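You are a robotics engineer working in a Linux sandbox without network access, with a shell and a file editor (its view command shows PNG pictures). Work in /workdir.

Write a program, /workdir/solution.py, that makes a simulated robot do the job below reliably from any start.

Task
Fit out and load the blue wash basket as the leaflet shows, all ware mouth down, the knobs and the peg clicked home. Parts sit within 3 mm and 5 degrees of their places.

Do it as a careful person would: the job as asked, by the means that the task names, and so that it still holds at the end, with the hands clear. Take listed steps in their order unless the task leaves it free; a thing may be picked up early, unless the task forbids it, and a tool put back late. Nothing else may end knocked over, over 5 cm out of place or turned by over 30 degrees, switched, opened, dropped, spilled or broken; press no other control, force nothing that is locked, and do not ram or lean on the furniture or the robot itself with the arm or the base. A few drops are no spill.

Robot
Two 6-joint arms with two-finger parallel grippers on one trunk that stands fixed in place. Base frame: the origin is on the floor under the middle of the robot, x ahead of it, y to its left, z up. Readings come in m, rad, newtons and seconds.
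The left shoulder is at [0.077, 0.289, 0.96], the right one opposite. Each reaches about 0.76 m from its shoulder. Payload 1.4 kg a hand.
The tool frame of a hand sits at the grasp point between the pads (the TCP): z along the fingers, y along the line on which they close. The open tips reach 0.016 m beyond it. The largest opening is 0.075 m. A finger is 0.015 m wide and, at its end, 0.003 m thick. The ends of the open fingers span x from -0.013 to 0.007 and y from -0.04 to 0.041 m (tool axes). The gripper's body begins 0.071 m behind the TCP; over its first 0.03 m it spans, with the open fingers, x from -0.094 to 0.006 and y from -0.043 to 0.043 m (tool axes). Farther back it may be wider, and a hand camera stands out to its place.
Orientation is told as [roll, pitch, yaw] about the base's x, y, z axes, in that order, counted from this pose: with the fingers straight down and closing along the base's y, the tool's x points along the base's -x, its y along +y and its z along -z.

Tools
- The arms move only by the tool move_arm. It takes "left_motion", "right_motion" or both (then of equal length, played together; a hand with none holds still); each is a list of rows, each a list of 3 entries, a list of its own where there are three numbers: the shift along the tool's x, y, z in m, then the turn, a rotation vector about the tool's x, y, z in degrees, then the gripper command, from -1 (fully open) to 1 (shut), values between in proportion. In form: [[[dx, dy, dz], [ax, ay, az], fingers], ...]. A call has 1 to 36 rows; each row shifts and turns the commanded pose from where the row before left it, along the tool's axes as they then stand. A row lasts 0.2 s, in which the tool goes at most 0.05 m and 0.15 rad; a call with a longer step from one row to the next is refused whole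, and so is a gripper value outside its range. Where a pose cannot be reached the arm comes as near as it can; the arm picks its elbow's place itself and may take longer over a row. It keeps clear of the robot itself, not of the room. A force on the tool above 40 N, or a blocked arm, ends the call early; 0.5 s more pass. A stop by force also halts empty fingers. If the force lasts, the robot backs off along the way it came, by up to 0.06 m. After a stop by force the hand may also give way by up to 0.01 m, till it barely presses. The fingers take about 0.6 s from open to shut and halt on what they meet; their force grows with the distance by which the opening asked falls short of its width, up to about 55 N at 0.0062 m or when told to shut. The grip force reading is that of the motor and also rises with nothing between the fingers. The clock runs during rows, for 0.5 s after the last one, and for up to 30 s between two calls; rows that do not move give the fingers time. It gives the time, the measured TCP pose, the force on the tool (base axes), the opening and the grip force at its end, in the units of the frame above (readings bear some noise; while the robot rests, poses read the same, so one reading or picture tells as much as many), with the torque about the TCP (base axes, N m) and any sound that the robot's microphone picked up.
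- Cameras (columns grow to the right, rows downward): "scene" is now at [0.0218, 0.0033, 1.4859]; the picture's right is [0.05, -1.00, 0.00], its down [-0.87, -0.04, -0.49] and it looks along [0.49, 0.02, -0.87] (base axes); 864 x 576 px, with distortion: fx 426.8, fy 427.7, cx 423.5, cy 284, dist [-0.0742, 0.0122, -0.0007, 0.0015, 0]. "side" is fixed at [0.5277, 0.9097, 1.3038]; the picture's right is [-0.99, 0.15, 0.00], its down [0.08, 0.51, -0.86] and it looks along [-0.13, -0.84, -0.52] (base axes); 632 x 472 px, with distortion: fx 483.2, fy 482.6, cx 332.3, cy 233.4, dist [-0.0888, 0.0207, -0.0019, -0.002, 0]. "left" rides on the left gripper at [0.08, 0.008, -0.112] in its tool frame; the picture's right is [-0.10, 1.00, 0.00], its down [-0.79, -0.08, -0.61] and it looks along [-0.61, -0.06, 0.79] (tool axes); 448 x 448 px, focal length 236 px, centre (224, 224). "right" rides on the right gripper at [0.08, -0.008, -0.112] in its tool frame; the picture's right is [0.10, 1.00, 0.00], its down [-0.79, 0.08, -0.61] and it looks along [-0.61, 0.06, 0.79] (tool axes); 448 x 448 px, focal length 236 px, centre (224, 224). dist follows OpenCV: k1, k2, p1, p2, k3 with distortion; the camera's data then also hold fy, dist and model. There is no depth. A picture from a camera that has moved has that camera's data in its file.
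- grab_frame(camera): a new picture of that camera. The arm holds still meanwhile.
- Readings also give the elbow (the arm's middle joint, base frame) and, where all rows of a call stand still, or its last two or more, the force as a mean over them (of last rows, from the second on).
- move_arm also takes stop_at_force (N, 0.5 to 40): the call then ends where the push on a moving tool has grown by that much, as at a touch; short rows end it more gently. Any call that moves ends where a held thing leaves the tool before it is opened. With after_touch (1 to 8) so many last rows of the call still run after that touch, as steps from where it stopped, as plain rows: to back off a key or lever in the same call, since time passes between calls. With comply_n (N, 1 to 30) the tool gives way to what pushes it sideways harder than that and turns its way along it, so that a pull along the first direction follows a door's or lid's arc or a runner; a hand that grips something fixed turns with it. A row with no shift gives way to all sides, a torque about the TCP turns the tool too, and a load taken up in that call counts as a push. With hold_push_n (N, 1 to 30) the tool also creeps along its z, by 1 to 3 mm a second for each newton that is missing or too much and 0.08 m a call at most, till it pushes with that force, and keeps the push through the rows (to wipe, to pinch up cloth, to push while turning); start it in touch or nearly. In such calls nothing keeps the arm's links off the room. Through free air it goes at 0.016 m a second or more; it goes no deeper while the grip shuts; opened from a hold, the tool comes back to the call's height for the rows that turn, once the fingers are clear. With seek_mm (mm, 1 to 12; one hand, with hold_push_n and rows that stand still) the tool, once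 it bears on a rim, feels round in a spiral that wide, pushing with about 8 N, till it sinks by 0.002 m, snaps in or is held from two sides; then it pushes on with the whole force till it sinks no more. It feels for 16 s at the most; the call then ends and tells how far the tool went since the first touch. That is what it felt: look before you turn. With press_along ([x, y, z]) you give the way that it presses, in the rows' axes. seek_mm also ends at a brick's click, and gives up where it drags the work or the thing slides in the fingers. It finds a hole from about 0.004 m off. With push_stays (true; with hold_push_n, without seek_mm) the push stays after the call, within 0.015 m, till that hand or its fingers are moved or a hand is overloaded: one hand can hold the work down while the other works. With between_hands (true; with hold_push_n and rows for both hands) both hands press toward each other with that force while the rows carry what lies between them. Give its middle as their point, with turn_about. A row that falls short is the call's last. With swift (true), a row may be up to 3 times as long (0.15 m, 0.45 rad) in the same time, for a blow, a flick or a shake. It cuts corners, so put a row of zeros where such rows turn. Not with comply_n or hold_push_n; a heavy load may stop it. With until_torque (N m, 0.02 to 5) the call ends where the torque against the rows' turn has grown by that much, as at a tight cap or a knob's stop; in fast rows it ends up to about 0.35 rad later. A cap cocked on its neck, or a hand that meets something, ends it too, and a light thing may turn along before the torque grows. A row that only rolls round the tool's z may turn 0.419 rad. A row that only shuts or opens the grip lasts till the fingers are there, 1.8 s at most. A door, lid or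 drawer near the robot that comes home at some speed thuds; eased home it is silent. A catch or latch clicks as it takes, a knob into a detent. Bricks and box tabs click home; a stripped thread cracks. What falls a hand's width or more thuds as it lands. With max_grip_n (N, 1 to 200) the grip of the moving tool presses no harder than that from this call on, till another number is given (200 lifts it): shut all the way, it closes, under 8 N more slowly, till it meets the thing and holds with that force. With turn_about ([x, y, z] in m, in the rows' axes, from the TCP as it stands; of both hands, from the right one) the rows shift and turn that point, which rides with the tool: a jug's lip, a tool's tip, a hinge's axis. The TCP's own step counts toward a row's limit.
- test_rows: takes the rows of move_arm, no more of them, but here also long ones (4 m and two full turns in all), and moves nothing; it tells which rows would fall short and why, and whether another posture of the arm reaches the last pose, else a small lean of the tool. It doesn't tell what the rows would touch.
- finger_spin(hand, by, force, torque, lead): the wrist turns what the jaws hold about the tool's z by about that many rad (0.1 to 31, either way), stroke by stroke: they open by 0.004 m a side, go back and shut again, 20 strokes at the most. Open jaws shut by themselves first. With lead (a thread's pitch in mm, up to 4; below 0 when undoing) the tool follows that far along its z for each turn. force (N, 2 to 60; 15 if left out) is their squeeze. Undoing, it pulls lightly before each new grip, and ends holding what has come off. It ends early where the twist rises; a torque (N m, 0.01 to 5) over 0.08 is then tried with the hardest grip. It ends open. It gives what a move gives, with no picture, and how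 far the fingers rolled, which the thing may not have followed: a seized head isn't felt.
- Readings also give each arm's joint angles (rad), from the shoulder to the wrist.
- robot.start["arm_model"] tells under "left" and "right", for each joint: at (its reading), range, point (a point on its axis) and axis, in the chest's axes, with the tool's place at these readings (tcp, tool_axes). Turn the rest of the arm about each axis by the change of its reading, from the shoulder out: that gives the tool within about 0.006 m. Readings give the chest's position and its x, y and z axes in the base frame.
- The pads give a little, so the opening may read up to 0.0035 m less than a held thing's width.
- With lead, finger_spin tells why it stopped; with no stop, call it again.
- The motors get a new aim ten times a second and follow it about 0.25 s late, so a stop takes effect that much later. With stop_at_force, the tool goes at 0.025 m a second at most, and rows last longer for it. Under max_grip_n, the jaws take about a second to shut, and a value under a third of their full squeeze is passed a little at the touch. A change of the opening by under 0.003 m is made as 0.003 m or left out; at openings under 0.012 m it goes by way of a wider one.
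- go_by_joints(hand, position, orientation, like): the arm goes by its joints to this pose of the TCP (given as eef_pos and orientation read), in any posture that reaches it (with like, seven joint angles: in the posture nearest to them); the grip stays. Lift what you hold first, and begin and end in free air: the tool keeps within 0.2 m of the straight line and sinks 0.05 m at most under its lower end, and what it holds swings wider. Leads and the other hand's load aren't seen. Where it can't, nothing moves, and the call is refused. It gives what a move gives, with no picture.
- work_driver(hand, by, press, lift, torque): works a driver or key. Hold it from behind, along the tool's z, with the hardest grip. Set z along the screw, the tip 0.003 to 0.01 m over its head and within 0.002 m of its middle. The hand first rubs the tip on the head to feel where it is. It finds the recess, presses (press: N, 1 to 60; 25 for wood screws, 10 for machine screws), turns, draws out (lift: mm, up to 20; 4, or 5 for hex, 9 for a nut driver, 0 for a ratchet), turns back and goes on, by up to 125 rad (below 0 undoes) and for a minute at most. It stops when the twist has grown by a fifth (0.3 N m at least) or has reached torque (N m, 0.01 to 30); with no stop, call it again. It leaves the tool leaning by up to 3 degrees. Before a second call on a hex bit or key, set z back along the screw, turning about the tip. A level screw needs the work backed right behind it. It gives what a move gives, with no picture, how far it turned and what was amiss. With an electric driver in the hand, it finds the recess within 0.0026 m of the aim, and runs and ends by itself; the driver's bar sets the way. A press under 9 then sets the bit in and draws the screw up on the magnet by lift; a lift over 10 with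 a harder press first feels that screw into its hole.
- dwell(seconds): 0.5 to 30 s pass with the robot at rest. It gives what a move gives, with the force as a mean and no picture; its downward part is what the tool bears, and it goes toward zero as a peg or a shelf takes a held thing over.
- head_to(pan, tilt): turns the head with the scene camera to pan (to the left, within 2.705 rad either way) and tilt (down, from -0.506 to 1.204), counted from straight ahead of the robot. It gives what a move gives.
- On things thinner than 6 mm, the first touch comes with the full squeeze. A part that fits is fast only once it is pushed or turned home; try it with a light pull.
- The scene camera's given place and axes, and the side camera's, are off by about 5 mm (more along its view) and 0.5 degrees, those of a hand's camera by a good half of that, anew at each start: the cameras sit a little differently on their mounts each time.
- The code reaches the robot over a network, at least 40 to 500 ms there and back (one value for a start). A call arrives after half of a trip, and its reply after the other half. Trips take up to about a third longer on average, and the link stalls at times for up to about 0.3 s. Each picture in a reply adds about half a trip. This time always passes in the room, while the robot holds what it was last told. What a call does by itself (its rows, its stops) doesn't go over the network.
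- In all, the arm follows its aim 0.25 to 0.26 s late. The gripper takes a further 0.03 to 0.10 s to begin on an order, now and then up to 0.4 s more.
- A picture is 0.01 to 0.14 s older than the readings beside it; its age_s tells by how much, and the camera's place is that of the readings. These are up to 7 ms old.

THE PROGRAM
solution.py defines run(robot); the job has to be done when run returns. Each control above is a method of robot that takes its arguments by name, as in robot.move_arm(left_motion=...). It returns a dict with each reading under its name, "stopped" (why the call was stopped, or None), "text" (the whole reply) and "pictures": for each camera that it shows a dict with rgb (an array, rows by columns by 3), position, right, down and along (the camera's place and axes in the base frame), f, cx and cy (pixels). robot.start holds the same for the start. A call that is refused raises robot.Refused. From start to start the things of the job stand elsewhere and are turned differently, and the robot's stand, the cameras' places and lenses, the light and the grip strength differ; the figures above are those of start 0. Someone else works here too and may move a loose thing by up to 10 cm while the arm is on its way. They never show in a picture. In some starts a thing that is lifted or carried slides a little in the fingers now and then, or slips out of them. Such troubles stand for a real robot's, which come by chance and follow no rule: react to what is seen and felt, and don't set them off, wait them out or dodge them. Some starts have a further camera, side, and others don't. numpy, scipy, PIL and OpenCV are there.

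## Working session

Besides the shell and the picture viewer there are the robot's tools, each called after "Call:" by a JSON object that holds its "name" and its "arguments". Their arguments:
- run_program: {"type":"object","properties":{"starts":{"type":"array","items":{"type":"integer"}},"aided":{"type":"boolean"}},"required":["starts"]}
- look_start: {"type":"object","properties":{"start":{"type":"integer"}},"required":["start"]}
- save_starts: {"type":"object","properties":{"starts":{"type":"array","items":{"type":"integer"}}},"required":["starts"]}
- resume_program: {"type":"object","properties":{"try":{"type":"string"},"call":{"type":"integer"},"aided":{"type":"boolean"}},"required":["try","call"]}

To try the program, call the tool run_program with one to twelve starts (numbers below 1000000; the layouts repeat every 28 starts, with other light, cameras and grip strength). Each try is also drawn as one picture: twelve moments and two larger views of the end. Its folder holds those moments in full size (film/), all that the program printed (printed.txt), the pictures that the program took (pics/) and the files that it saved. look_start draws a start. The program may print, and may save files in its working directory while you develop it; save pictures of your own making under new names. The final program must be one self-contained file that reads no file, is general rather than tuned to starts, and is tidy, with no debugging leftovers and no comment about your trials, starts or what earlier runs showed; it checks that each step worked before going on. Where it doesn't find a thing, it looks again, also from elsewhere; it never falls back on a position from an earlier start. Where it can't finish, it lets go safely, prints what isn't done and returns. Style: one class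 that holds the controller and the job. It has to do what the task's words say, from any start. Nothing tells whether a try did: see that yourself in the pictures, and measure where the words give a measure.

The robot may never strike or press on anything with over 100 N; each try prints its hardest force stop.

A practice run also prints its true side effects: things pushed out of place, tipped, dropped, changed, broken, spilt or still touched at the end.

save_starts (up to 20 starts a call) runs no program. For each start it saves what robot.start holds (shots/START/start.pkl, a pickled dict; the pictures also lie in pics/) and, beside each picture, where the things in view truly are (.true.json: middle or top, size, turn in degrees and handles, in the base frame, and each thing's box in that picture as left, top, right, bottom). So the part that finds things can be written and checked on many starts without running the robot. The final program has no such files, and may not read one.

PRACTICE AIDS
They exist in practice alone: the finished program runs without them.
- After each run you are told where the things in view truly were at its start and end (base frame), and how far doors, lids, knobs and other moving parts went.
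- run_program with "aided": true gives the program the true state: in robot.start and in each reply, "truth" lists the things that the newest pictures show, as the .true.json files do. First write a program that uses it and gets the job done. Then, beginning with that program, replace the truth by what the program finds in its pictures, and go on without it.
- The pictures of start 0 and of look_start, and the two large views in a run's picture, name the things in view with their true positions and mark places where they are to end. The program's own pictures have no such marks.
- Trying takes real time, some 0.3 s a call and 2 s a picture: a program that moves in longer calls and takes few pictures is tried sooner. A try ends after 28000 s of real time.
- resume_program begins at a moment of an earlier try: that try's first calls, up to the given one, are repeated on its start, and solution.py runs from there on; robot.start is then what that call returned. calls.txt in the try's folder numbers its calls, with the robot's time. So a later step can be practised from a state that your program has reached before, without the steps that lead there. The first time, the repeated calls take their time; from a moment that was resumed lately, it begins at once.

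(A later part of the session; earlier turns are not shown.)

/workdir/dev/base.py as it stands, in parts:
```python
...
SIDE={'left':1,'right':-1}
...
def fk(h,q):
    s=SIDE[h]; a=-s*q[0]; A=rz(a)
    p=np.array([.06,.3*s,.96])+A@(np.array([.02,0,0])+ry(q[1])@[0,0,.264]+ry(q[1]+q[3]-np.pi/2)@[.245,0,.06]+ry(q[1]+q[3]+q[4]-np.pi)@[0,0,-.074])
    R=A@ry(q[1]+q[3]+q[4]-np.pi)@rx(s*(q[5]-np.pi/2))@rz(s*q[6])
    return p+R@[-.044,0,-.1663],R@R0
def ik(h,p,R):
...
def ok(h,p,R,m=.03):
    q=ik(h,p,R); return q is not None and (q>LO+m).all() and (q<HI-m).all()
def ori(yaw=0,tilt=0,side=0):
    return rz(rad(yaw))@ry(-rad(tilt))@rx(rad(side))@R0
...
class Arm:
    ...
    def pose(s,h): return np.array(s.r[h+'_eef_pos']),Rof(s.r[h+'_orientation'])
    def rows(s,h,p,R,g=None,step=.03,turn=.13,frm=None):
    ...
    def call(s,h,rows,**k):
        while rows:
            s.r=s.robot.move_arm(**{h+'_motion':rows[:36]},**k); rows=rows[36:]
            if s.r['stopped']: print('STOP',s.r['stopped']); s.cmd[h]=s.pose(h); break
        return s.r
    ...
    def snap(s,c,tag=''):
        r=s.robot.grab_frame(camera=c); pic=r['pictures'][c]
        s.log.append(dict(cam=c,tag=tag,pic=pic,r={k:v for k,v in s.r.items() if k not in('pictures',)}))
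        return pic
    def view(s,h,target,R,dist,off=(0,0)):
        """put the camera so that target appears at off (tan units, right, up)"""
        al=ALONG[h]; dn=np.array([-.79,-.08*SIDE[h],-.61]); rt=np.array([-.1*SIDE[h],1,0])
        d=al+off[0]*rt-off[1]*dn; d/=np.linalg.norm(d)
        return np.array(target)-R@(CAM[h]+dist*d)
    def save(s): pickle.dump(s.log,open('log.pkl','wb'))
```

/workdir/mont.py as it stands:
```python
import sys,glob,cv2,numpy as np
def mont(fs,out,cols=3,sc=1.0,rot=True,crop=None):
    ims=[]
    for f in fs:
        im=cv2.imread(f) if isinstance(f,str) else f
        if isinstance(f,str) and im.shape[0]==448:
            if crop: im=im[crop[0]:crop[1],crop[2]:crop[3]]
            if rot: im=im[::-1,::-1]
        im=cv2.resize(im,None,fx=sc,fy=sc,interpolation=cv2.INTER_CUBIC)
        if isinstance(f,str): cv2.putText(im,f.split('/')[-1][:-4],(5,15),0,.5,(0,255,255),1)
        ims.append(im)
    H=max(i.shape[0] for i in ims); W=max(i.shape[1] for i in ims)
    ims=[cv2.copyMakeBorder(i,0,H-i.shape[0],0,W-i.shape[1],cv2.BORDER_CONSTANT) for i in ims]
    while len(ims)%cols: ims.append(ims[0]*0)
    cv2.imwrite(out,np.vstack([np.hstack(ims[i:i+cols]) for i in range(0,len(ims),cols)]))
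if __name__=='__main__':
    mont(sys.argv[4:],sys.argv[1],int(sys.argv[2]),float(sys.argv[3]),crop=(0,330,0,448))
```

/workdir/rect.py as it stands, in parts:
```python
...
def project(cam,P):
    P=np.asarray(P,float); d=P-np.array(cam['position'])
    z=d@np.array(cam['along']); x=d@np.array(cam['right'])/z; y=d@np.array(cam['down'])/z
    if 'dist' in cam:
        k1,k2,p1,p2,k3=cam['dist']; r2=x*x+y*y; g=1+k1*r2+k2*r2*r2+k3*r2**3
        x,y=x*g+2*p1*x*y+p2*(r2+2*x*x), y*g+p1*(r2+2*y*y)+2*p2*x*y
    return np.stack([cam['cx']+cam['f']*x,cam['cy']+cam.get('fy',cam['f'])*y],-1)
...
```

View /workdir/v/a.png

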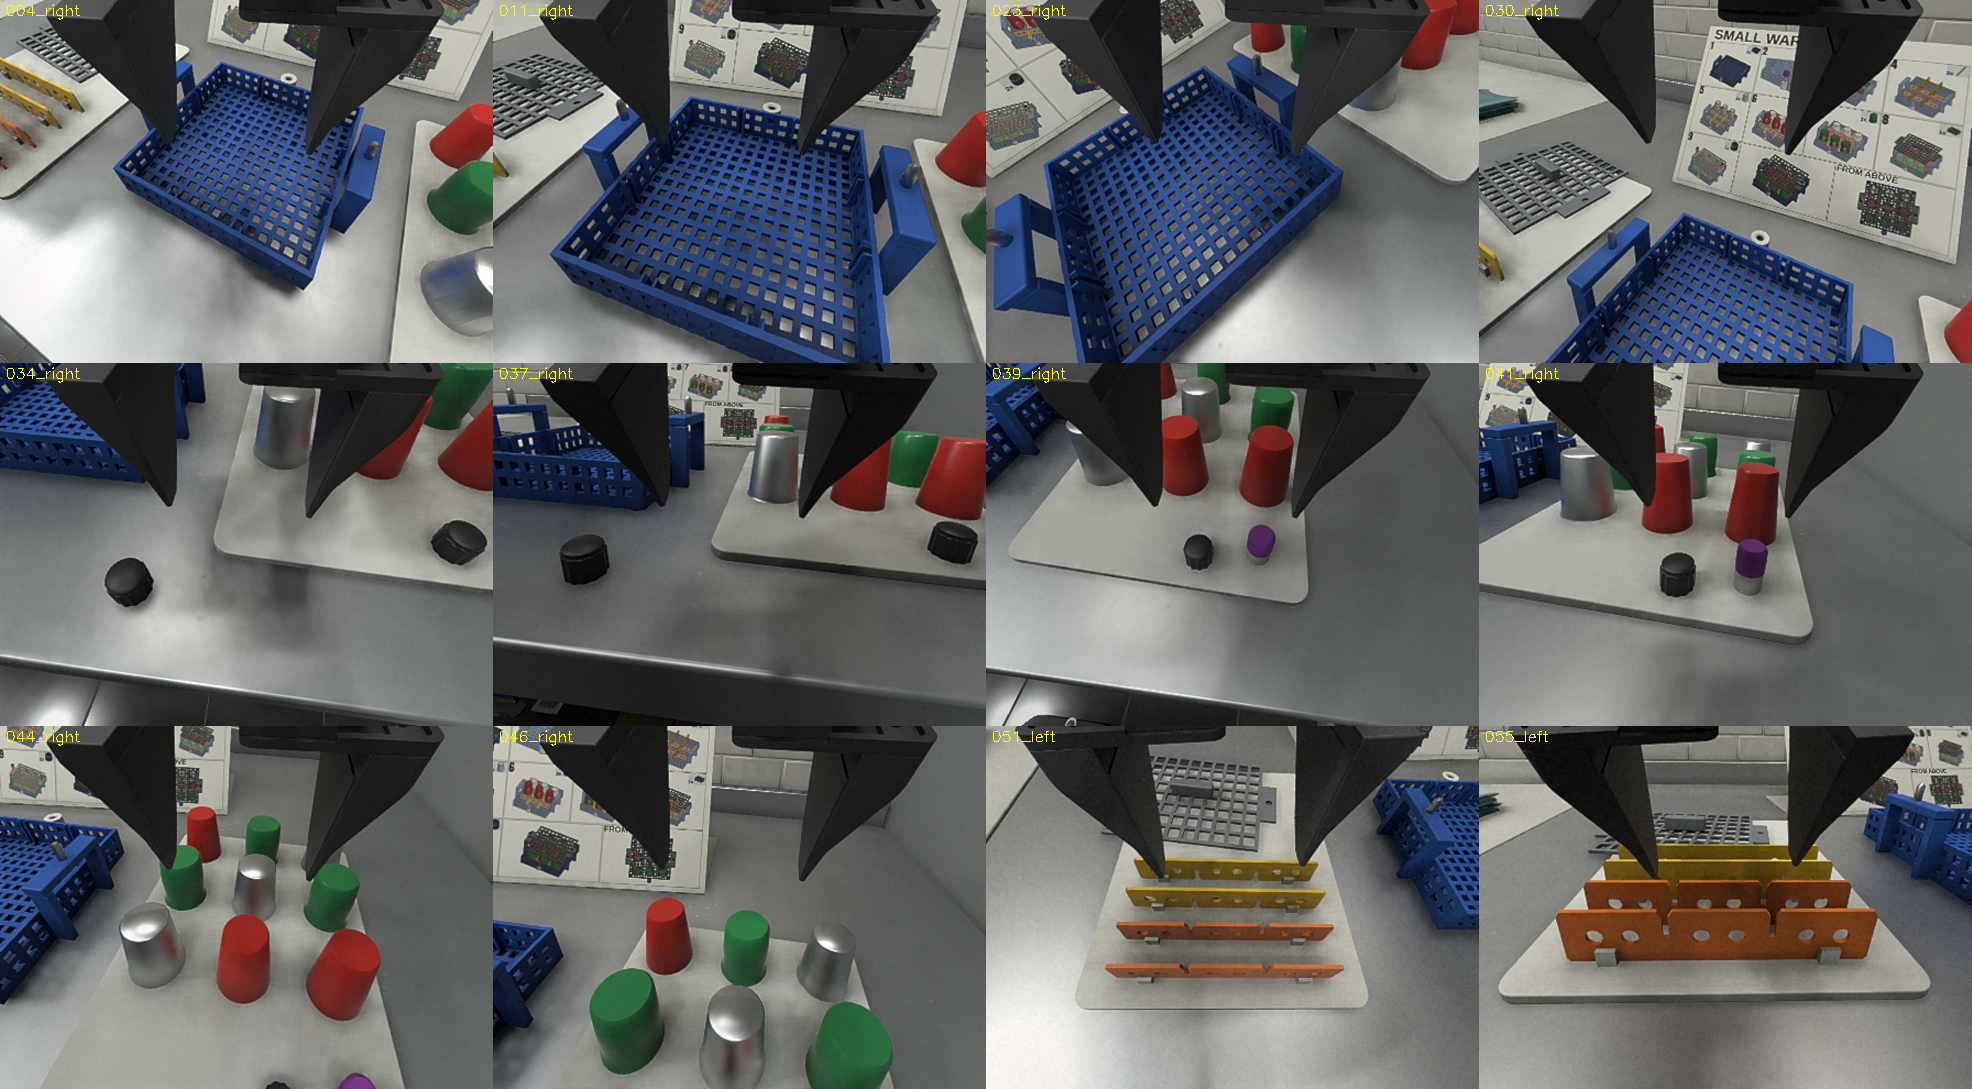

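View /workdir/v/leaf0.png

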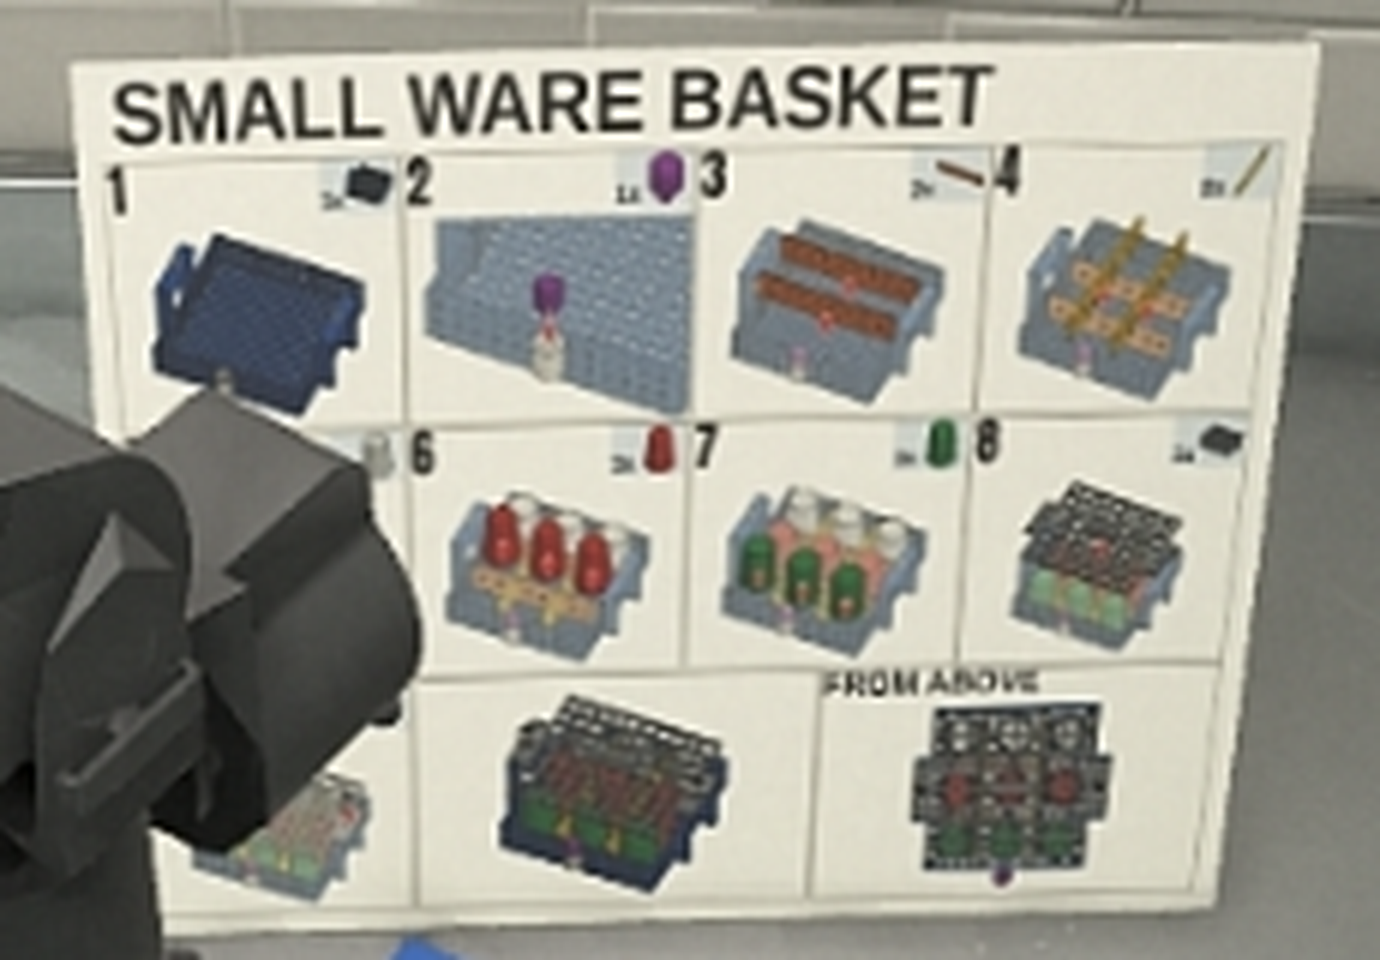

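```bash
cd /workdir; export OMP_NUM_THREADS=1; cat > /tmp/leaf.py <<'E'
import pickle,cv2,numpy as np,json,glob
ims=[]
for s in range(28):
    st=pickle.load(open(f'shots/{s}/start.pkl','rb')); c=st['pictures']['scene']
    th=json.load(open(glob.glob(f'shots/{s}/pics/*scene.true.json')[0]))['things']
    d={}
    for t in th: d.setdefault(t['name'],[]).append(t)
    cups=np.array([t['centre'] for n in('sauce pot','tasting cup','milk pot') for t in d.get(n,[])])
    b=d['wash basket'][0]
    print(s,'B',b['centre'][:2],b['yaw'],'cups x',cups[:,0].min(),cups[:,0].max(),'y',cups[:,1].min(),cups[:,1].max(),'G',[ (t['centre'][:2],t['yaw']) for t in d.get('hold-down grid',[])],'D',d['lower divider'][0]['centre'][:2], [k for k in d if k not in('wash basket','lower divider','upper divider','sauce pot','tasting cup','milk pot','hold-down grid','lock knob')])
    hsv=cv2.cvtColor(c['rgb'],cv2.COLOR_RGB2HSV)
    import sys; sys.path.insert(0,'.')
    from rect import project
    uv=project(c,[cups[:,0].mean()+.22,cups[:,1].mean()+.15,.85]).astype(int)
    im=cv2.copyMakeBorder(c['rgb'],150,150,150,150,0)[uv[1]+150-75:uv[1]+150+75,uv[0]+150-130:uv[0]+150+130]
    ims.append(im)
cv2.imwrite('v/a.png',np.vstack([np.hstack(ims[i:i+7]) for i in range(0,28,7)])[...,::-1])
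print(pickle.load(open('runs/006_start1/log.pkl','rb'))[3]['r'])
E
python3 /tmp/leaf.py
```

```text
0 B [0.5, 0.051] -29.0 cups x 0.435 0.601 y -0.343 -0.177 G [([0.57, 0.365], -94.0)] D [0.356, 0.38] []
1 B [0.516, -0.012] 89.0 cups x 0.449 0.62 y -0.396 -0.225 G [([0.607, 0.364], 82.0)] D [0.366, 0.321] []
2 B [0.504, 0.142] 178.0 cups x 0.485 0.651 y -0.243 -0.077 G [([0.63, 0.482], -91.0)] D [0.415, 0.485] []
3 B [0.504, 0.067] 4.0 cups x 0.54 0.706 y -0.331 -0.164 G [([0.683, 0.424], -77.0)] D [0.45, 0.345] []
4 B [0.493, 0.07] -90.0 cups x 0.435 0.601 y -0.293 -0.127 G [([0.564, 0.411], -93.0)] D [0.349, 0.424] []
5 B [0.49, 0.147] 170.0 cups x 0.485 0.651 y -0.243 -0.077 G [([0.615, 0.453], -90.0)] D [0.4, 0.452] []
6 B [0.508, 0.126] -78.0 cups x 0.485 0.651 y -0.243 -0.077 G [([0.628, 0.435], -88.0)] D [0.413, 0.427] []
7 B [0.472, 0.168] 16.0 cups x 0.433 0.603 y -0.241 -0.071 G [([0.582, 0.487], -90.0)] D [0.367, 0.488] []
8 B [0.539, 0.131] 169.0 cups x 0.481 0.649 y -0.246 -0.078 G [([0.655, 0.483], 171.0)] D [0.4, 0.445] []
9 B [0.463, 0.037] -177.0 cups x 0.485 0.651 y -0.343 -0.177 G [([0.696, 0.368], 178.0)] D [0.413, 0.355] []
10 B [0.371, 0.125] -6.0 cups x 0.385 0.551 y -0.243 -0.077 G [([0.57, 0.519], -101.0)] D [0.308, 0.473] []
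11 B [0.526, 0.007] 91.0 cups x 0.485 0.655 y -0.387 -0.217 G [([0.686, 0.374], -119.0)] D [0.413, 0.306] []
12 B [0.487, 0.144] 115.0 cups x 0.485 0.651 y -0.243 -0.077 G [([0.664, 0.507], 103.0)] D [0.4, 0.445] []
13 B [0.459, 0.142] 21.0 cups x 0.385 0.551 y -0.243 -0.077 G [([0.598, 0.502], -19.0)] D [0.301, 0.453] []
14 B [0.506, 0.035] -10.0 cups x 0.499 0.671 y -0.336 -0.163 G [([0.62, 0.347], -89.0)] D [0.405, 0.344] []
15 B [0.426, 0.02] -3.0 cups x 0.435 0.601 y -0.343 -0.177 G [([0.575, 0.307], -90.0)] D [0.36, 0.308] []
16 B [0.447, 0.165] -179.0 cups x 0.434 0.609 y -0.241 -0.066 G [([0.579, 0.475], 93.0)] D [0.35, 0.445] []
17 B [0.414, 0.153] 70.0 cups x 0.385 0.551 y -0.243 -0.077 G [([0.6, 0.487], 177.0)] D [0.311, 0.456] []
18 B [0.403, 0.166] 0.0 cups x 0.443 0.616 y -0.244 -0.071 G [([0.565, 0.445], -90.0)] D [0.35, 0.445] []
19 B [0.489, 0.12] -92.0 cups x 0.435 0.601 y -0.293 -0.127 G [([0.598, 0.468], 108.0)] D [0.349, 0.399] []
20 B [0.521, 0.035] -96.0 cups x 0.485 0.651 y -0.343 -0.177 G [([0.63, 0.36], 92.0)] D [0.4, 0.345] []
21 B [0.517, 0.035] 177.0 cups x 0.485 0.651 y -0.343 -0.177 G [([0.68, 0.424], -165.0)] D [0.407, 0.381] []
22 B [0.504, 0.12] -177.0 cups x 0.535 0.701 y -0.293 -0.127 G [([0.668, 0.396], -93.0)] D [0.454, 0.407] []
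23 B [0.482, -0.012] 149.0 cups x 0.485 0.651 y -0.393 -0.227 G [([0.663, 0.342], -88.0)] D [0.415, 0.298] []
24 B [0.437, 0.156] -86.0 cups x 0.384 0.567 y -0.235 -0.052 G [([0.522, 0.512], -93.0)] D [0.308, 0.442] []
25 B [0.559, 0.098] 174.0 cups x 0.501 0.667 y -0.289 -0.122 G [([0.612, 0.428], -83.0)] D [0.398, 0.402] []
26 B [0.55, 0.144] -1.0 cups x 0.493 0.664 y -0.251 -0.08 G [([0.624, 0.449], -91.0)] D [0.41, 0.452] []
27 B [0.532, 0.152] -11.0 cups x 0.485 0.651 y -0.243 -0.077 G [([0.613, 0.46], -93.0)] D [0.398, 0.472] []
{'stopped': None, 'text': "clock: 7.8\nleft_eef_pos: [0.2927, 0.4122, 0.9934]\nleft_orientation: [0.012, 0.009, 0.005]\nleft_wrist_force: [-0.2, -0.1, 0.6]\nleft_ft_torque: [0.0, 0.02, 0.04]\nleft_grip_width: 0.0749\nleft_finger_force: 0.0\nleft_joint angles: [-0.377, 0.105, 0.0, 1.663, 1.377, 1.585, -0.374]\nleft_elbow: [0.104, 0.318, 1.223]\nright_eef_pos: [0.5203, -0.0003, 0.8893]\nright_orientation: [0.014, -0.449, 0.169]\nright_wrist_force: [-0.7, -0.4, 0.4]\nright_ft_torque: [0.02, 0.0, 0.01]\nright_grip_width: 0.0749\nright_finger_force: 0.0\nright_joint angles: [0.599, 0.967, 0.0, 0.782, 0.977, 1.74, 0.389]\nright_elbow: [0.256, -0.166, 1.11]\nright joints allow a turn about the tool's z of: [1.571, -2.443]\nchest position: [0.0, -0.0001, 0.9597]\nchest axes: [[1.0, 0.0, 0.0], [0.0, 1.0, 0.0], [0.0, 0.0, 1.0]]\nhead pan, tilt: [0.0, 1.0]", 'clock': 7.8, 'left_eef_pos': [0.2927, 0.4122, 0.9934], 'left_orientation': [0.012, 0.009, 0.005], 'left_wrist_force': [-0.2, -0.1, 0.6], 'left_ft_torque': [0.0, 0.02, 0.04], 'left_grip_width': 0.0749, 'left_finger_force': 0.0, 'left_joint angles': [-0.377, 0.105, 0.0, 1.663, 1.377, 1.585, -0.374], 'left_elbow': [0.104, 0.318, 1.223], 'right_eef_pos': [0.5203, -0.0003, 0.8893], 'right_orientation':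 [0.014, -0.449, 0.169], 'right_wrist_force': [-0.7, -0.4, 0.4], 'right_ft_torque': [0.02, 0.0, 0.01], 'right_grip_width': 0.0749, 'right_finger_force': 0.0, 'right_joint angles': [0.599, 0.967, 0.0, 0.782, 0.977, 1.74, 0.389], 'right_elbow': [0.256, -0.166, 1.11], "right joints allow a turn about the tool's z of": [1.571, -2.443], 'chest position': [0.0, -0.0001, 0.9597], 'chest axes': [[1.0, 0.0, 0.0], [0.0, 1.0, 0.0], [0.0, 0.0, 1.0]], 'head pan, tilt': [0.0, 1.0]}
```

View /workdir/v/a.png

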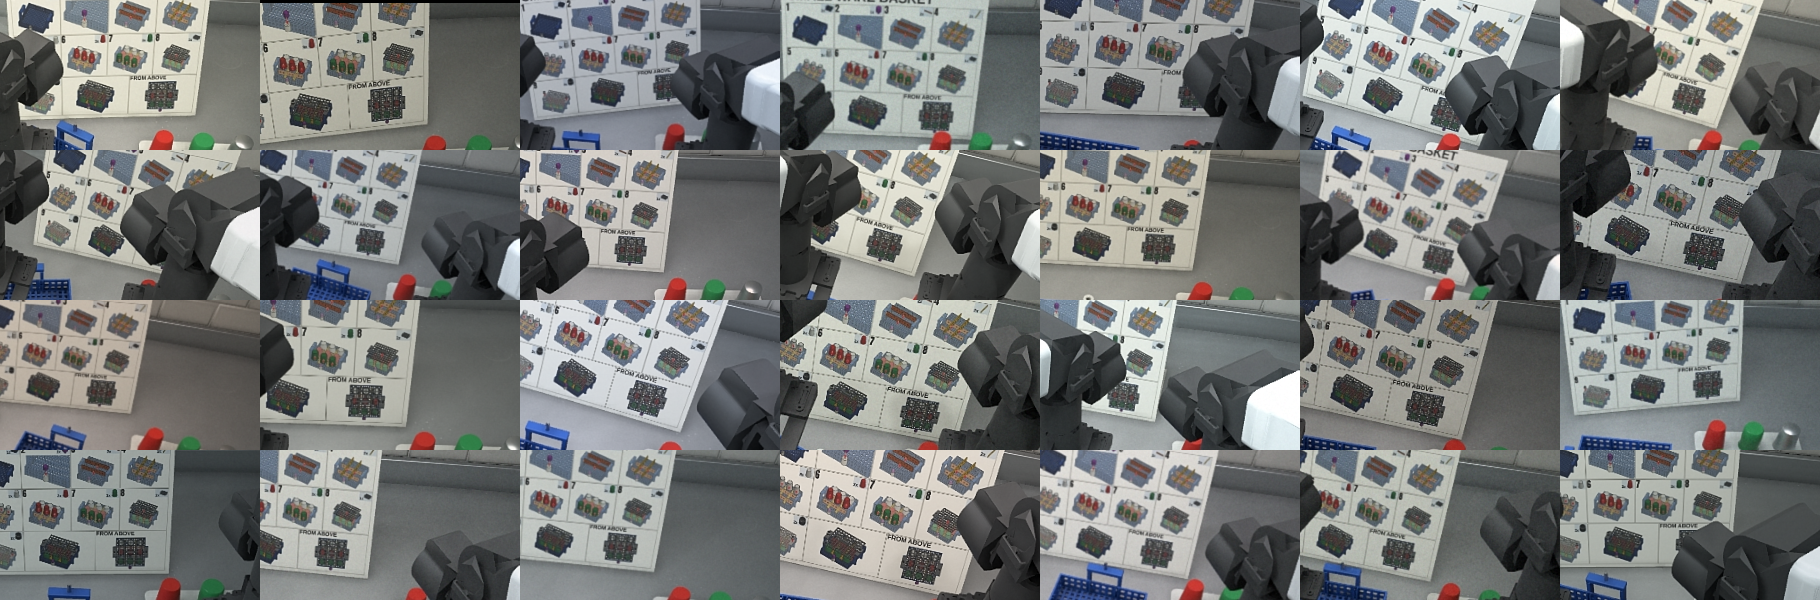

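```bash
cd /workdir; export OMP_NUM_THREADS=1; python3 - <<'E'
import pickle,numpy as np
np.set_printoptions(precision=2,suppress=True,linewidth=200)
for s in range(28):
    st=pickle.load(open(f'shots/{s}/start.pkl','rb'))
    print(s,np.array(st['left_eef_pos']),np.array(st['right_eef_pos']),np.abs(st['left_orientation']+st['right_orientation']).max(),st['head pan, tilt'],st['pictures']['scene']['f'],list(st['pictures']))
E
cat runs/006_start1/calls.txt | head -8
```

```text
0 [0.32 0.1  0.97] [ 0.25 -0.48  1.  ] 0.011 [0.049, 1.056] 426.8 ['scene', 'right', 'left', 'side']
1 [0.29 0.41 0.99] [ 0.22 -0.51  0.97] 0.014 [-0.08, 1.119] 482.6 ['scene', 'right', 'left', 'side']
2 [0.35 0.19 0.97] [ 0.32 -0.1   0.97] 0.009 [0.065, 0.909] 420.6 ['scene', 'right', 'left', 'side']
3 [0.32 0.11 0.97] [ 0.25 -0.48  0.97] 0.009 [0.009, 0.967] 466.3 ['scene', 'right', 'left', 'side']
4 [0.27 0.46 0.97] [ 0.31 -0.12  0.97] 0.01 [0.199, 1.031] 474.7 ['scene', 'right', 'left', 'side']
5 [0.34 0.19 0.97] [ 0.32 -0.09  0.97] 0.011 [0.304, 1.052] 434.7 ['scene', 'right', 'left', 'side']
6 [0.31 0.13 1.  ] [ 0.31 -0.11  0.97] 0.01 [0.286, 1.061] 406.7 ['scene', 'right', 'left', 'side']
7 [0.28 0.18 1.01] [ 0.27 -0.06  1.01] 0.009 [0.262, 1.101] 375.7 ['scene', 'right', 'left', 'side']
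8 [0.29 0.16 1.  ] [ 0.31 -0.12  0.97] 0.01 [0.209, 0.983] 379.1 ['scene', 'right', 'left', 'side']
9 [0.26 0.08 1.01] [ 0.24 -0.48  1.02] 0.012 [0.016, 1.014] 423.5 ['scene', 'right', 'left', 'side']
10 [0.3  0.14 0.97] [ 0.32 -0.1   0.97] 0.011 [0.318, 1.101] 419.0 ['scene', 'right', 'left', 'side']
11 [0.29 0.42 0.97] [ 0.23 -0.5   1.02] 0.012 [0.106, 0.962] 446.2 ['scene', 'right', 'left', 'side']
12 [0.29 0.16 0.97] [ 0.31 -0.11  0.97] 0.014 [0.253, 1.025] 384.2 ['scene', 'right', 'left', 'side']
13 [0.3  0.15 1.  ] [ 0.31 -0.11  0.97] 0.009 [0.265, 1.056] 475.8 ['scene', 'right', 'left', 'side']
14 [0.28 0.44 0.97] [ 0.25 -0.48  0.97] 0.01 [0.25, 0.944] 389.2 ['scene', 'right', 'left', 'side']
15 [0.32 0.11 0.97] [ 0.23 -0.49  1.  ] 0.012 [0.042, 1.044] 492.6 ['scene', 'right', 'left', 'side']
16 [0.25 0.48 0.97] [ 0.25 -0.11  1.02] 0.012 [0.368, 0.953] 470.3 ['scene', 'right', 'left', 'side']
17 [0.29 0.16 1.03] [ 0.31 -0.12  0.97] 0.01 [0.269, 1.056] 453.7 ['scene', 'right', 'left', 'side']
18 [0.3  0.14 0.97] [ 0.27 -0.06  0.97] 0.01 [0.192, 1.044] 406.6 ['scene', 'right', 'left', 'side']
19 [0.29 0.16 1.01] [ 0.27 -0.46  0.97] 0.008 [0.187, 0.925] 483.0 ['scene', 'right', 'left', 'side']
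20 [0.28 0.44 0.97] [ 0.24 -0.49  0.97] 0.012 [0.021, 0.96] 411.5 ['scene', 'right', 'left', 'side']
21 [0.28 0.44 0.97] [ 0.33 -0.22  0.97] 0.012 [-0.005, 0.843] 478.7 ['scene', 'right', 'left', 'side']
22 [0.26 0.46 0.97] [ 0.31 -0.13  0.97] 0.011 [0.089, 0.979] 477.1 ['scene', 'right', 'left', 'side']
23 [0.3  0.41 0.97] [ 0.22 -0.51  1.01] 0.014 [0.117, 0.965] 451.4 ['scene', 'right', 'left', 'side']
24 [0.32 0.23 1.  ] [ 0.31 -0.11  0.97] 0.009 [0.257, 1.07] 495.8 ['scene', 'right', 'left', 'side']
25 [0.26 0.46 0.97] [ 0.31 -0.13  0.97] 0.01 [0.187, 1.012] 417.8 ['scene', 'right', 'left', 'side']
26 [0.34 0.19 0.97] [ 0.31 -0.13  1.01] 0.007 [0.213, 0.983] 438.7 ['scene', 'right', 'left', 'side']
27 [0.28 0.19 1.03] [ 0.26 -0.08  1.  ] 0.012 [0.134, 1.0] 466.3 ['scene', 'right', 'left', 'side']
1 1.2 s head_to
2 1.2 s grab_frame
3 5.3 s move_arm
4 5.4 s grab_frame
5 6.6 s move_arm
6 6.7 s grab_frame
7 7.8 s move_arm
8 7.8 s grab_frame
```

```bash
cd /workdir; cat > dev/t4.py <<'E'
def jmove(a,h,p,R,g=None):
    q0=ik(h,*a.cmd[h]); q1=ik(h,p,R); p0=a.cmd[h][0]
    n=int(max(np.abs(q1-q0).max()/.08,np.linalg.norm(p-p0)/.035))+1; rows=[]
    for t in np.arange(1,n+1)/n:
        pp,RR=fk(h,q0+t*(q1-q0)); pp[2]=max(pp[2],p0[2]+t*(p[2]-p0[2]))
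        rows+=a.rows(h,pp,RR,g,.048,.148)
    a.call(h,rows); rec(a,h)
def rec(a,h):
    a.tr.append((h,a.cmd[h][0].copy(),a.cmd[h][1].copy(),*a.pose(h),a.r[h+'_wrist_force'],a.r[h+'_ft_torque']))
def run(robot):
    a=Arm(robot); a.tr=[]; rng=np.random.default_rng(int(robot.start['left_eef_pos'][0]*1e4))
    PARK={h:(np.array([.24,.47*s,1.0]),ori()) for h,s in SIDE.items()}
    for h in SIDE: jmove(a,h,*PARK[h])
    robot.head_to(pan=.1,tilt=1.0); r=robot.grab_frame(camera='scene'); th=r['truth']
    a.log.append(dict(cam='scene',tag='',pic=r['pictures']['scene'],truth=th))
    if isinstance(th,dict): th=th['things']
    get=lambda n:[np.array(t['centre']) for t in th if t['name']==n]
    B=get('wash basket')[0]; B[2]=.76
    def sample(h,c,d,tilt,zmin,n,yr=110):
        out=[]
        for _ in range(3000):
            az=np.degrees(np.arctan2(c[1]-.3*SIDE[h],c[0]-.06))
            R=ori(az+rng.uniform(-yr,yr),rng.uniform(*tilt),rng.uniform(-15,15))
            p=a.view(h,c+rng.normal(size=3)*[.015,.015,0],R,rng.uniform(*d),(0,rng.uniform(0,.45)))
            if p[2]>zmin and (p+R@[-.095,0,-.05])[2]>zmin and (p+R@[.09,0,-.12])[2]>zmin and p[0]>.28 and (p+R@[-.095,0,-.05])[0]<B[0]+.12 and ok(h,p,R,.1): out.append((p,R))
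            if len(out)==n: break
        return sorted(out,key=lambda o:ik(h,*o)[6])
    for h in SIDE:
        for p,R in sample(h,B,(.17,.32),(-15,38),.865,14):
            jmove(a,h,p,R); a.r=robot.dwell(seconds=.5); rec(a,h); a.snap(h,'basket')
        jmove(a,h,np.array([.36,.2*SIDE[h],.93]),ori())
        if h=='left':
            V=[(np.mean(get('lower divider'),0),(.13,.2),(0,30),.82,3,110),(get('hold-down grid')[0],(.16,.25),(15,38),.82,3,30)]
        else:
            cups=np.mean(get('tasting cup')+get('sauce pot')+get('milk pot'),0)
            V=[(cups,(.16,.25),(5,38),.845,4,30),(cups+[-.19,-.05,-.02],(.15,.25),(-10,10),.84,3,60)]
        for v in V:
            for p,R in sample(h,*v):
                jmove(a,h,p,R); a.snap(h,'parts')
        p=np.array([.40,.2*SIDE[h],.90]); jmove(a,h,p,ori()); q=ik(h,p,ori())
        for k in range(14):
            q=q+rng.normal(size=7)*[1,1,0,1,1,1,1]*.012
            a.call(h,a.rows(h,*fk(h,q))); rec(a,h)
        jmove(a,h,*PARK[h])
    a.save(); pickle.dump(a.tr,open('tr.pkl','wb'))
E
cat dev/base.py dev/t4.py > solution.py
```

```text
(no output)
```

Call:
{"name": "run_program", "arguments": {"starts": [2,3,7,13,14,21], "aided": true}}

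```text
start 2: the program ran to its end; ended at 179 s after 148 calls; force stops 0; side effects: none; picture: runs/008_start2/film.png
truly, at the start (base frame, m): wash basket middle [0.504, 0.142, 0.789], turned 178.0 degrees; lower divider middle [0.415, 0.485, 0.767], turned -91.0 degrees; upper divider middle [0.483, 0.484, 0.767], turned -91.0 degrees; lower divider middle [0.449, 0.484, 0.767], turned -91.0 degrees; upper divider middle [0.517, 0.483, 0.767], turned -91.0 degrees; sauce pot middle [0.568, -0.16, 0.779], turned -90.0 degrees; sauce pot middle [0.485, -0.077, 0.779], turned -90.0 degrees; sauce pot middle [0.651, -0.243, 0.779], turned -90.0 degrees; tasting cup middle [0.485, -0.243, 0.781], turned -90.0 degrees; tasting cup middle [0.651, -0.077, 0.781], turned -90.0 degrees; tasting cup middle [0.485, -0.16, 0.781], turned -90.0 degrees; milk pot middle [0.568, -0.243, 0.779], turned -90.0 degrees; milk pot middle [0.568, -0.077, 0.779], turned -90.0 degrees; milk pot middle [0.651, -0.16, 0.779], turned -90.0 degrees; hold-down grid middle [0.63, 0.482, 0.761], turned -91.0 degrees; lock knob middle [0.407, -0.02, 0.75], turned -8.0 degrees
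truly, at the end (base frame, m): wash basket middle [0.504, 0.142, 0.789], turned 178.0 degrees; lower divider middle [0.415, 0.485, 0.767], turned -91.0 degrees; upper divider middle [0.483, 0.484, 0.767], turned -91.0 degrees; lower divider middle [0.449, 0.484, 0.767], turned -91.0 degrees; upper divider middle [0.517, 0.483, 0.767], turned -91.0 degrees; sauce pot middle [0.568, -0.16, 0.779], turned -90.0 degrees; sauce pot middle [0.485, -0.077, 0.779], turned -90.0 degrees; sauce pot middle [0.651, -0.243, 0.779], turned -90.0 degrees; tasting cup middle [0.485, -0.243, 0.781], turned -90.0 degrees; tasting cup middle [0.651, -0.077, 0.781], turned -90.0 degrees; tasting cup middle [0.485, -0.16, 0.781], turned -90.0 degrees; milk pot middle [0.568, -0.243, 0.779], turned -90.0 degrees; milk pot middle [0.568, -0.077, 0.779], turned -90.0 degrees; milk pot middle [0.651, -0.16, 0.779], turned -90.0 degrees; hold-down grid middle [0.63, 0.482, 0.761], turned -91.0 degrees; lock knob middle [0.407, -0.02, 0.75], turned -8.0 degrees
STOP stopped in row 16 (right hand): the arm was blocked (forearm on something outside); the commanded pose is now the measured one
STOP stopped in row 13 (right hand): the arm was blocked; the commanded pose is now the measured one

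start 3: the program ran to its end; ended at 175 s after 144 calls; force stops 0; side effects: none; picture: runs/008_start3/film.png
truly, at the start (base frame, m): wash basket middle [0.504, 0.067, 0.789], turned 4.0 degrees; lower divider middle [0.45, 0.345, 0.767], turned -90.0 degrees; upper divider middle [0.518, 0.345, 0.767], turned -90.0 degrees; lower divider middle [0.484, 0.345, 0.767], turned -90.0 degrees; upper divider middle [0.552, 0.345, 0.767], turned -90.0 degrees; sauce pot middle [0.623, -0.247, 0.779], turned -90.0 degrees; sauce pot middle [0.54, -0.165, 0.779], turned -90.0 degrees; sauce pot middle [0.706, -0.33, 0.779], turned -90.0 degrees; tasting cup middle [0.54, -0.331, 0.781], turned -90.0 degrees; tasting cup middle [0.706, -0.164, 0.781], turned -90.0 degrees; tasting cup middle [0.54, -0.248, 0.781], turned -90.0 degrees; milk pot middle [0.623, -0.33, 0.779], turned -90.0 degrees; milk pot middle [0.623, -0.164, 0.779], turned -90.0 degrees; milk pot middle [0.706, -0.247, 0.779], turned -90.0 degrees; hold-down grid middle [0.683, 0.424, 0.761], turned -77.0 degrees; lock knob middle [0.453, -0.137, 0.758], turned -14.0 degrees
truly, at the end (base frame, m): wash basket middle [0.504, 0.067, 0.789], turned 4.0 degrees; lower divider middle [0.45, 0.345, 0.767], turned -90.0 degrees; upper divider middle [0.518, 0.345, 0.767], turned -90.0 degrees; lower divider middle [0.484, 0.345, 0.767], turned -90.0 degrees; upper divider middle [0.552, 0.345, 0.767], turned -90.0 degrees; sauce pot middle [0.623, -0.247, 0.779], turned -90.0 degrees; sauce pot middle [0.54, -0.165, 0.779], turned -90.0 degrees; sauce pot middle [0.706, -0.33, 0.779], turned -90.0 degrees; tasting cup middle [0.54, -0.331, 0.781], turned -90.0 degrees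; tasting cup middle [0.706, -0.164, 0.781], turned -90.0 degrees; tasting cup middle [0.54, -0.248, 0.781], turned -90.0 degrees; milk pot middle [0.623, -0.33, 0.779], turned -90.0 degrees; milk pot middle [0.623, -0.164, 0.779], turned -90.0 degrees; milk pot middle [0.706, -0.247, 0.779], turned -90.0 degrees; hold-down grid middle [0.683, 0.424, 0.761], turned -77.0 degrees; lock knob middle [0.453, -0.137, 0.758], turned -14.0 degrees

start 7: the program ran to its end; ended at 176 s after 148 calls; force stops 0; side effects: none; picture: runs/008_start7/film.png
truly, at the start (base frame, m): wash basket middle [0.472, 0.168, 0.789], turned 16.0 degrees; lower divider middle [0.367, 0.488, 0.767], turned -90.0 degrees; upper divider middle [0.435, 0.488, 0.767], turned -90.0 degrees; lower divider middle [0.401, 0.488, 0.767], turned -90.0 degrees; upper divider middle [0.469, 0.488, 0.767], turned -90.0 degrees; sauce pot middle [0.518, -0.156, 0.779], turned -88.0 degrees; sauce pot middle [0.433, -0.076, 0.779], turned -88.0 degrees; sauce pot middle [0.603, -0.237, 0.779], turned -88.0 degrees; tasting cup middle [0.437, -0.241, 0.781], turned -88.0 degrees; tasting cup middle [0.599, -0.071, 0.781], turned -88.0 degrees; tasting cup middle [0.435, -0.159, 0.781], turned -88.0 degrees; milk pot middle [0.52, -0.239, 0.779], turned -88.0 degrees; milk pot middle [0.516, -0.073, 0.779], turned -88.0 degrees; milk pot middle [0.601, -0.154, 0.779], turned -88.0 degrees; hold-down grid middle [0.582, 0.487, 0.761], turned -90.0 degrees; lock knob middle [0.525, -0.293, 0.754], turned 3.0 degrees
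truly, at the end (base frame, m): wash basket middle [0.472, 0.168, 0.789], turned 16.0 degrees; lower divider middle [0.367, 0.488, 0.767], turned -90.0 degrees; upper divider middle [0.435, 0.488, 0.767], turned -90.0 degrees; lower divider middle [0.401, 0.488, 0.767], turned -90.0 degrees; upper divider middle [0.469, 0.488, 0.767], turned -90.0 degrees; sauce pot middle [0.518, -0.156, 0.779], turned -88.0 degrees; sauce pot middle [0.433, -0.076, 0.779], turned -88.0 degrees; sauce pot middle [0.603, -0.237, 0.779], turned -88.0 degrees; tasting cup middle [0.437, -0.241, 0.781], turned -88.0 degrees; tasting cup middle [0.599, -0.071, 0.781], turned -88.0 degrees; tasting cup middle [0.435, -0.159, 0.781], turned -88.0 degrees; milk pot middle [0.52, -0.239, 0.779], turned -88.0 degrees; milk pot middle [0.516, -0.073, 0.779], turned -88.0 degrees; milk pot middle [0.601, -0.154, 0.779], turned -88.0 degrees; hold-down grid middle [0.582, 0.487, 0.761], turned -90.0 degrees; lock knob middle [0.525, -0.293, 0.754], turned 3.0 degrees
STOP stopped in row 4 (right hand): the arm was blocked; the commanded pose is now the measured one
STOP stopped in row 12 (right hand): the arm was blocked; the commanded pose is now the measured one

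start 13: the program ran to its end; ended at 183 s after 148 calls; force stops 0; side effects: none; picture: runs/008_start13/film.png
truly, at the start (base frame, m): wash basket middle [0.459, 0.142, 0.789], turned 21.0 degrees; lower divider middle [0.301, 0.453, 0.767], turned -92.0 degrees; upper divider middle [0.369, 0.45, 0.767], turned -92.0 degrees; lower divider middle [0.335, 0.452, 0.767], turned -92.0 degrees; upper divider middle [0.403, 0.449, 0.767], turned -92.0 degrees; sauce pot middle [0.468, -0.16, 0.779], turned -90.0 degrees; sauce pot middle [0.385, -0.077, 0.779], turned -90.0 degrees; sauce pot middle [0.551, -0.243, 0.779], turned -90.0 degrees; tasting cup middle [0.385, -0.243, 0.781], turned -90.0 degrees; tasting cup middle [0.551, -0.077, 0.781], turned -90.0 degrees; tasting cup middle [0.385, -0.16, 0.781], turned -90.0 degrees; milk pot middle [0.468, -0.243, 0.779], turned -90.0 degrees; milk pot middle [0.468, -0.077, 0.779], turned -90.0 degrees; milk pot middle [0.551, -0.16, 0.779], turned -90.0 degrees; hold-down grid middle [0.598, 0.502, 0.761], turned -19.0 degrees; lock knob middle [0.257, -0.054, 0.751], turned 76.0 degrees
truly, at the end (base frame, m): wash basket middle [0.459, 0.142, 0.789], turned 21.0 degrees; lower divider middle [0.301, 0.453, 0.767], turned -92.0 degrees; upper divider middle [0.369, 0.45, 0.767], turned -92.0 degrees; lower divider middle [0.335, 0.452, 0.767], turned -92.0 degrees; upper divider middle [0.403, 0.449, 0.767], turned -92.0 degrees; sauce pot middle [0.468, -0.16, 0.779], turned -90.0 degrees; sauce pot middle [0.385, -0.077, 0.779], turned -90.0 degrees; sauce pot middle [0.551, -0.243, 0.779], turned -90.0 degrees; tasting cup middle [0.385, -0.243, 0.781], turned -90.0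 degrees; tasting cup middle [0.551, -0.077, 0.781], turned -90.0 degrees; tasting cup middle [0.385, -0.16, 0.781], turned -90.0 degrees; milk pot middle [0.468, -0.243, 0.779], turned -90.0 degrees; milk pot middle [0.468, -0.077, 0.779], turned -90.0 degrees; milk pot middle [0.551, -0.16, 0.779], turned -90.0 degrees; hold-down grid middle [0.598, 0.502, 0.761], turned -19.0 degrees; lock knob middle [0.257, -0.054, 0.751], turned 76.0 degrees
STOP stopped in row 4 (right hand): the arm was blocked; the commanded pose is now the measured one
STOP stopped in row 12 (right hand): the arm was blocked; the commanded pose is now the measured one

start 14: the program ran to its end; ended at 193 s after 148 calls; force stops 0; side effects: none; picture: runs/008_start14/film.png
truly, at the start (base frame, m): wash basket middle [0.506, 0.035, 0.789], turned -10.0 degrees; lower divider middle [0.405, 0.344, 0.767], turned -89.0 degrees; upper divider middle [0.473, 0.345, 0.767], turned -89.0 degrees; lower divider middle [0.439, 0.344, 0.767], turned -89.0 degrees; upper divider middle [0.507, 0.345, 0.767], turned -89.0 degrees; sauce pot middle [0.585, -0.25, 0.779], turned -92.0 degrees; sauce pot middle [0.505, -0.163, 0.779], turned -92.0 degrees; sauce pot middle [0.664, -0.336, 0.779], turned -92.0 degrees; tasting cup middle [0.499, -0.329, 0.781], turned -92.0 degrees; tasting cup middle [0.671, -0.17, 0.781], turned -92.0 degrees; tasting cup middle [0.502, -0.246, 0.781], turned -92.0 degrees; milk pot middle [0.581, -0.332, 0.779], turned -92.0 degrees; milk pot middle [0.588, -0.167, 0.779], turned -92.0 degrees; milk pot middle [0.668, -0.253, 0.779], turned -92.0 degrees; hold-down grid middle [0.62, 0.347, 0.761], turned -89.0 degrees; lock knob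 middle [0.402, -0.131, 0.758], turned 85.0 degrees
truly, at the end (base frame, m): wash basket middle [0.506, 0.035, 0.789], turned -10.0 degrees; lower divider middle [0.405, 0.344, 0.767], turned -89.0 degrees; upper divider middle [0.473, 0.345, 0.767], turned -89.0 degrees; lower divider middle [0.439, 0.344, 0.767], turned -89.0 degrees; upper divider middle [0.507, 0.345, 0.767], turned -89.0 degrees; sauce pot middle [0.585, -0.25, 0.779], turned -92.0 degrees; sauce pot middle [0.505, -0.163, 0.779], turned -92.0 degrees; sauce pot middle [0.664, -0.336, 0.779], turned -92.0 degrees; tasting cup middle [0.499, -0.329, 0.781], turned -92.0 degrees; tasting cup middle [0.671, -0.17, 0.781], turned -92.0 degrees; tasting cup middle [0.502, -0.246, 0.781], turned -92.0 degrees; milk pot middle [0.581, -0.332, 0.779], turned -92.0 degrees; milk pot middle [0.588, -0.167, 0.779], turned -92.0 degrees; milk pot middle [0.668, -0.253, 0.779], turned -92.0 degrees; hold-down grid middle [0.62, 0.347, 0.761], turned -89.0 degrees; lock knob middle [0.402, -0.131, 0.758], turned 85.0 degrees

start 21: the program ran to its end; ended at 190 s after 148 calls; force stops 0; side effects: none; picture: runs/008_start21/film.png
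truly, at the start (base frame, m): wash basket middle [0.517, 0.035, 0.789], turned 177.0 degrees; lower divider middle [0.407, 0.381, 0.767], turned -93.0 degrees; upper divider middle [0.475, 0.377, 0.767], turned -93.0 degrees; lower divider middle [0.441, 0.379, 0.767], turned -93.0 degrees; upper divider middle [0.509, 0.375, 0.767], turned -93.0 degrees; sauce pot middle [0.568, -0.26, 0.779], turned -90.0 degrees; sauce pot middle [0.485, -0.177, 0.779], turned -90.0 degrees; sauce pot middle [0.651, -0.343, 0.779], turned -90.0 degrees; tasting cup middle [0.485, -0.343, 0.781], turned -90.0 degrees; tasting cup middle [0.651, -0.177, 0.781], turned -90.0 degrees; tasting cup middle [0.485, -0.26, 0.781], turned -90.0 degrees; milk pot middle [0.568, -0.343, 0.779], turned -90.0 degrees; milk pot middle [0.568, -0.177, 0.779], turned -90.0 degrees; milk pot middle [0.651, -0.26, 0.779], turned -90.0 degrees; hold-down grid middle [0.68, 0.424, 0.761], turned -165.0 degrees; lock knob middle [0.364, -0.177, 0.754], turned -12.0 degrees
truly, at the end (base frame, m): wash basket middle [0.517, 0.035, 0.789], turned 177.0 degrees; lower divider middle [0.407, 0.381, 0.767], turned -93.0 degrees; upper divider middle [0.475, 0.377, 0.767], turned -93.0 degrees; lower divider middle [0.441, 0.379, 0.767], turned -93.0 degrees; upper divider middle [0.509, 0.375, 0.767], turned -93.0 degrees; sauce pot middle [0.568, -0.26, 0.779], turned -90.0 degrees; sauce pot middle [0.485, -0.177, 0.779], turned -90.0 degrees; sauce pot middle [0.651, -0.343, 0.779], turned -90.0 degrees; tasting cup middle [0.485, -0.343, 0.781], turned -90.0 degrees; tasting cup middle [0.651, -0.177, 0.781], turned -90.0 degrees; tasting cup middle [0.485, -0.26, 0.781], turned -90.0 degrees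; milk pot middle [0.568, -0.343, 0.779], turned -90.0 degrees; milk pot middle [0.568, -0.177, 0.779], turned -90.0 degrees; milk pot middle [0.651, -0.26, 0.779], turned -90.0 degrees; hold-down grid middle [0.68, 0.424, 0.761], turned -165.0 degrees; lock knob middle [0.364, -0.177, 0.754], turned -12.0 degrees
```

```bash
ls /workdir/runs
```

```text
003_start1
004_start1
005_start1
006_start1
007_start1
008_start13
008_start14
008_start2
008_start21
008_start3
008_start7
```

```bash
cd /workdir; export OMP_NUM_THREADS=1; python3 mont.py v/a.png 3 0.75 $(for s in 2 3 7 13 14 21; do ls runs/008_start$s/pics/*_scene.png | sed -n 2p; done); python3 - <<'E'
import pickle,numpy as np
np.set_printoptions(precision=3,suppress=True,linewidth=200)
for s in (2,7,13):
    t=pickle.load(open(f'runs/008_start{s}/tr.pkl','rb')); print(s,t[1][3],t[1][5],t[-1][3],t[-1][5])
E
```

```text
2 [ 0.276 -0.432  0.996] [0.0, 1.2, -1.1] [ 0.288 -0.427  0.983] [-0.2, 0.7, -1.4]
7 [ 0.27  -0.437  1.001] [4.1, 5.7, 0.7] [ 0.284 -0.43   0.987] [0.9, 0.5, -0.7]
13 [ 0.272 -0.427  0.998] [6.8, 10.9, 1.5] [ 0.295 -0.422  0.991] [-0.3, 0.6, 0.2]
```

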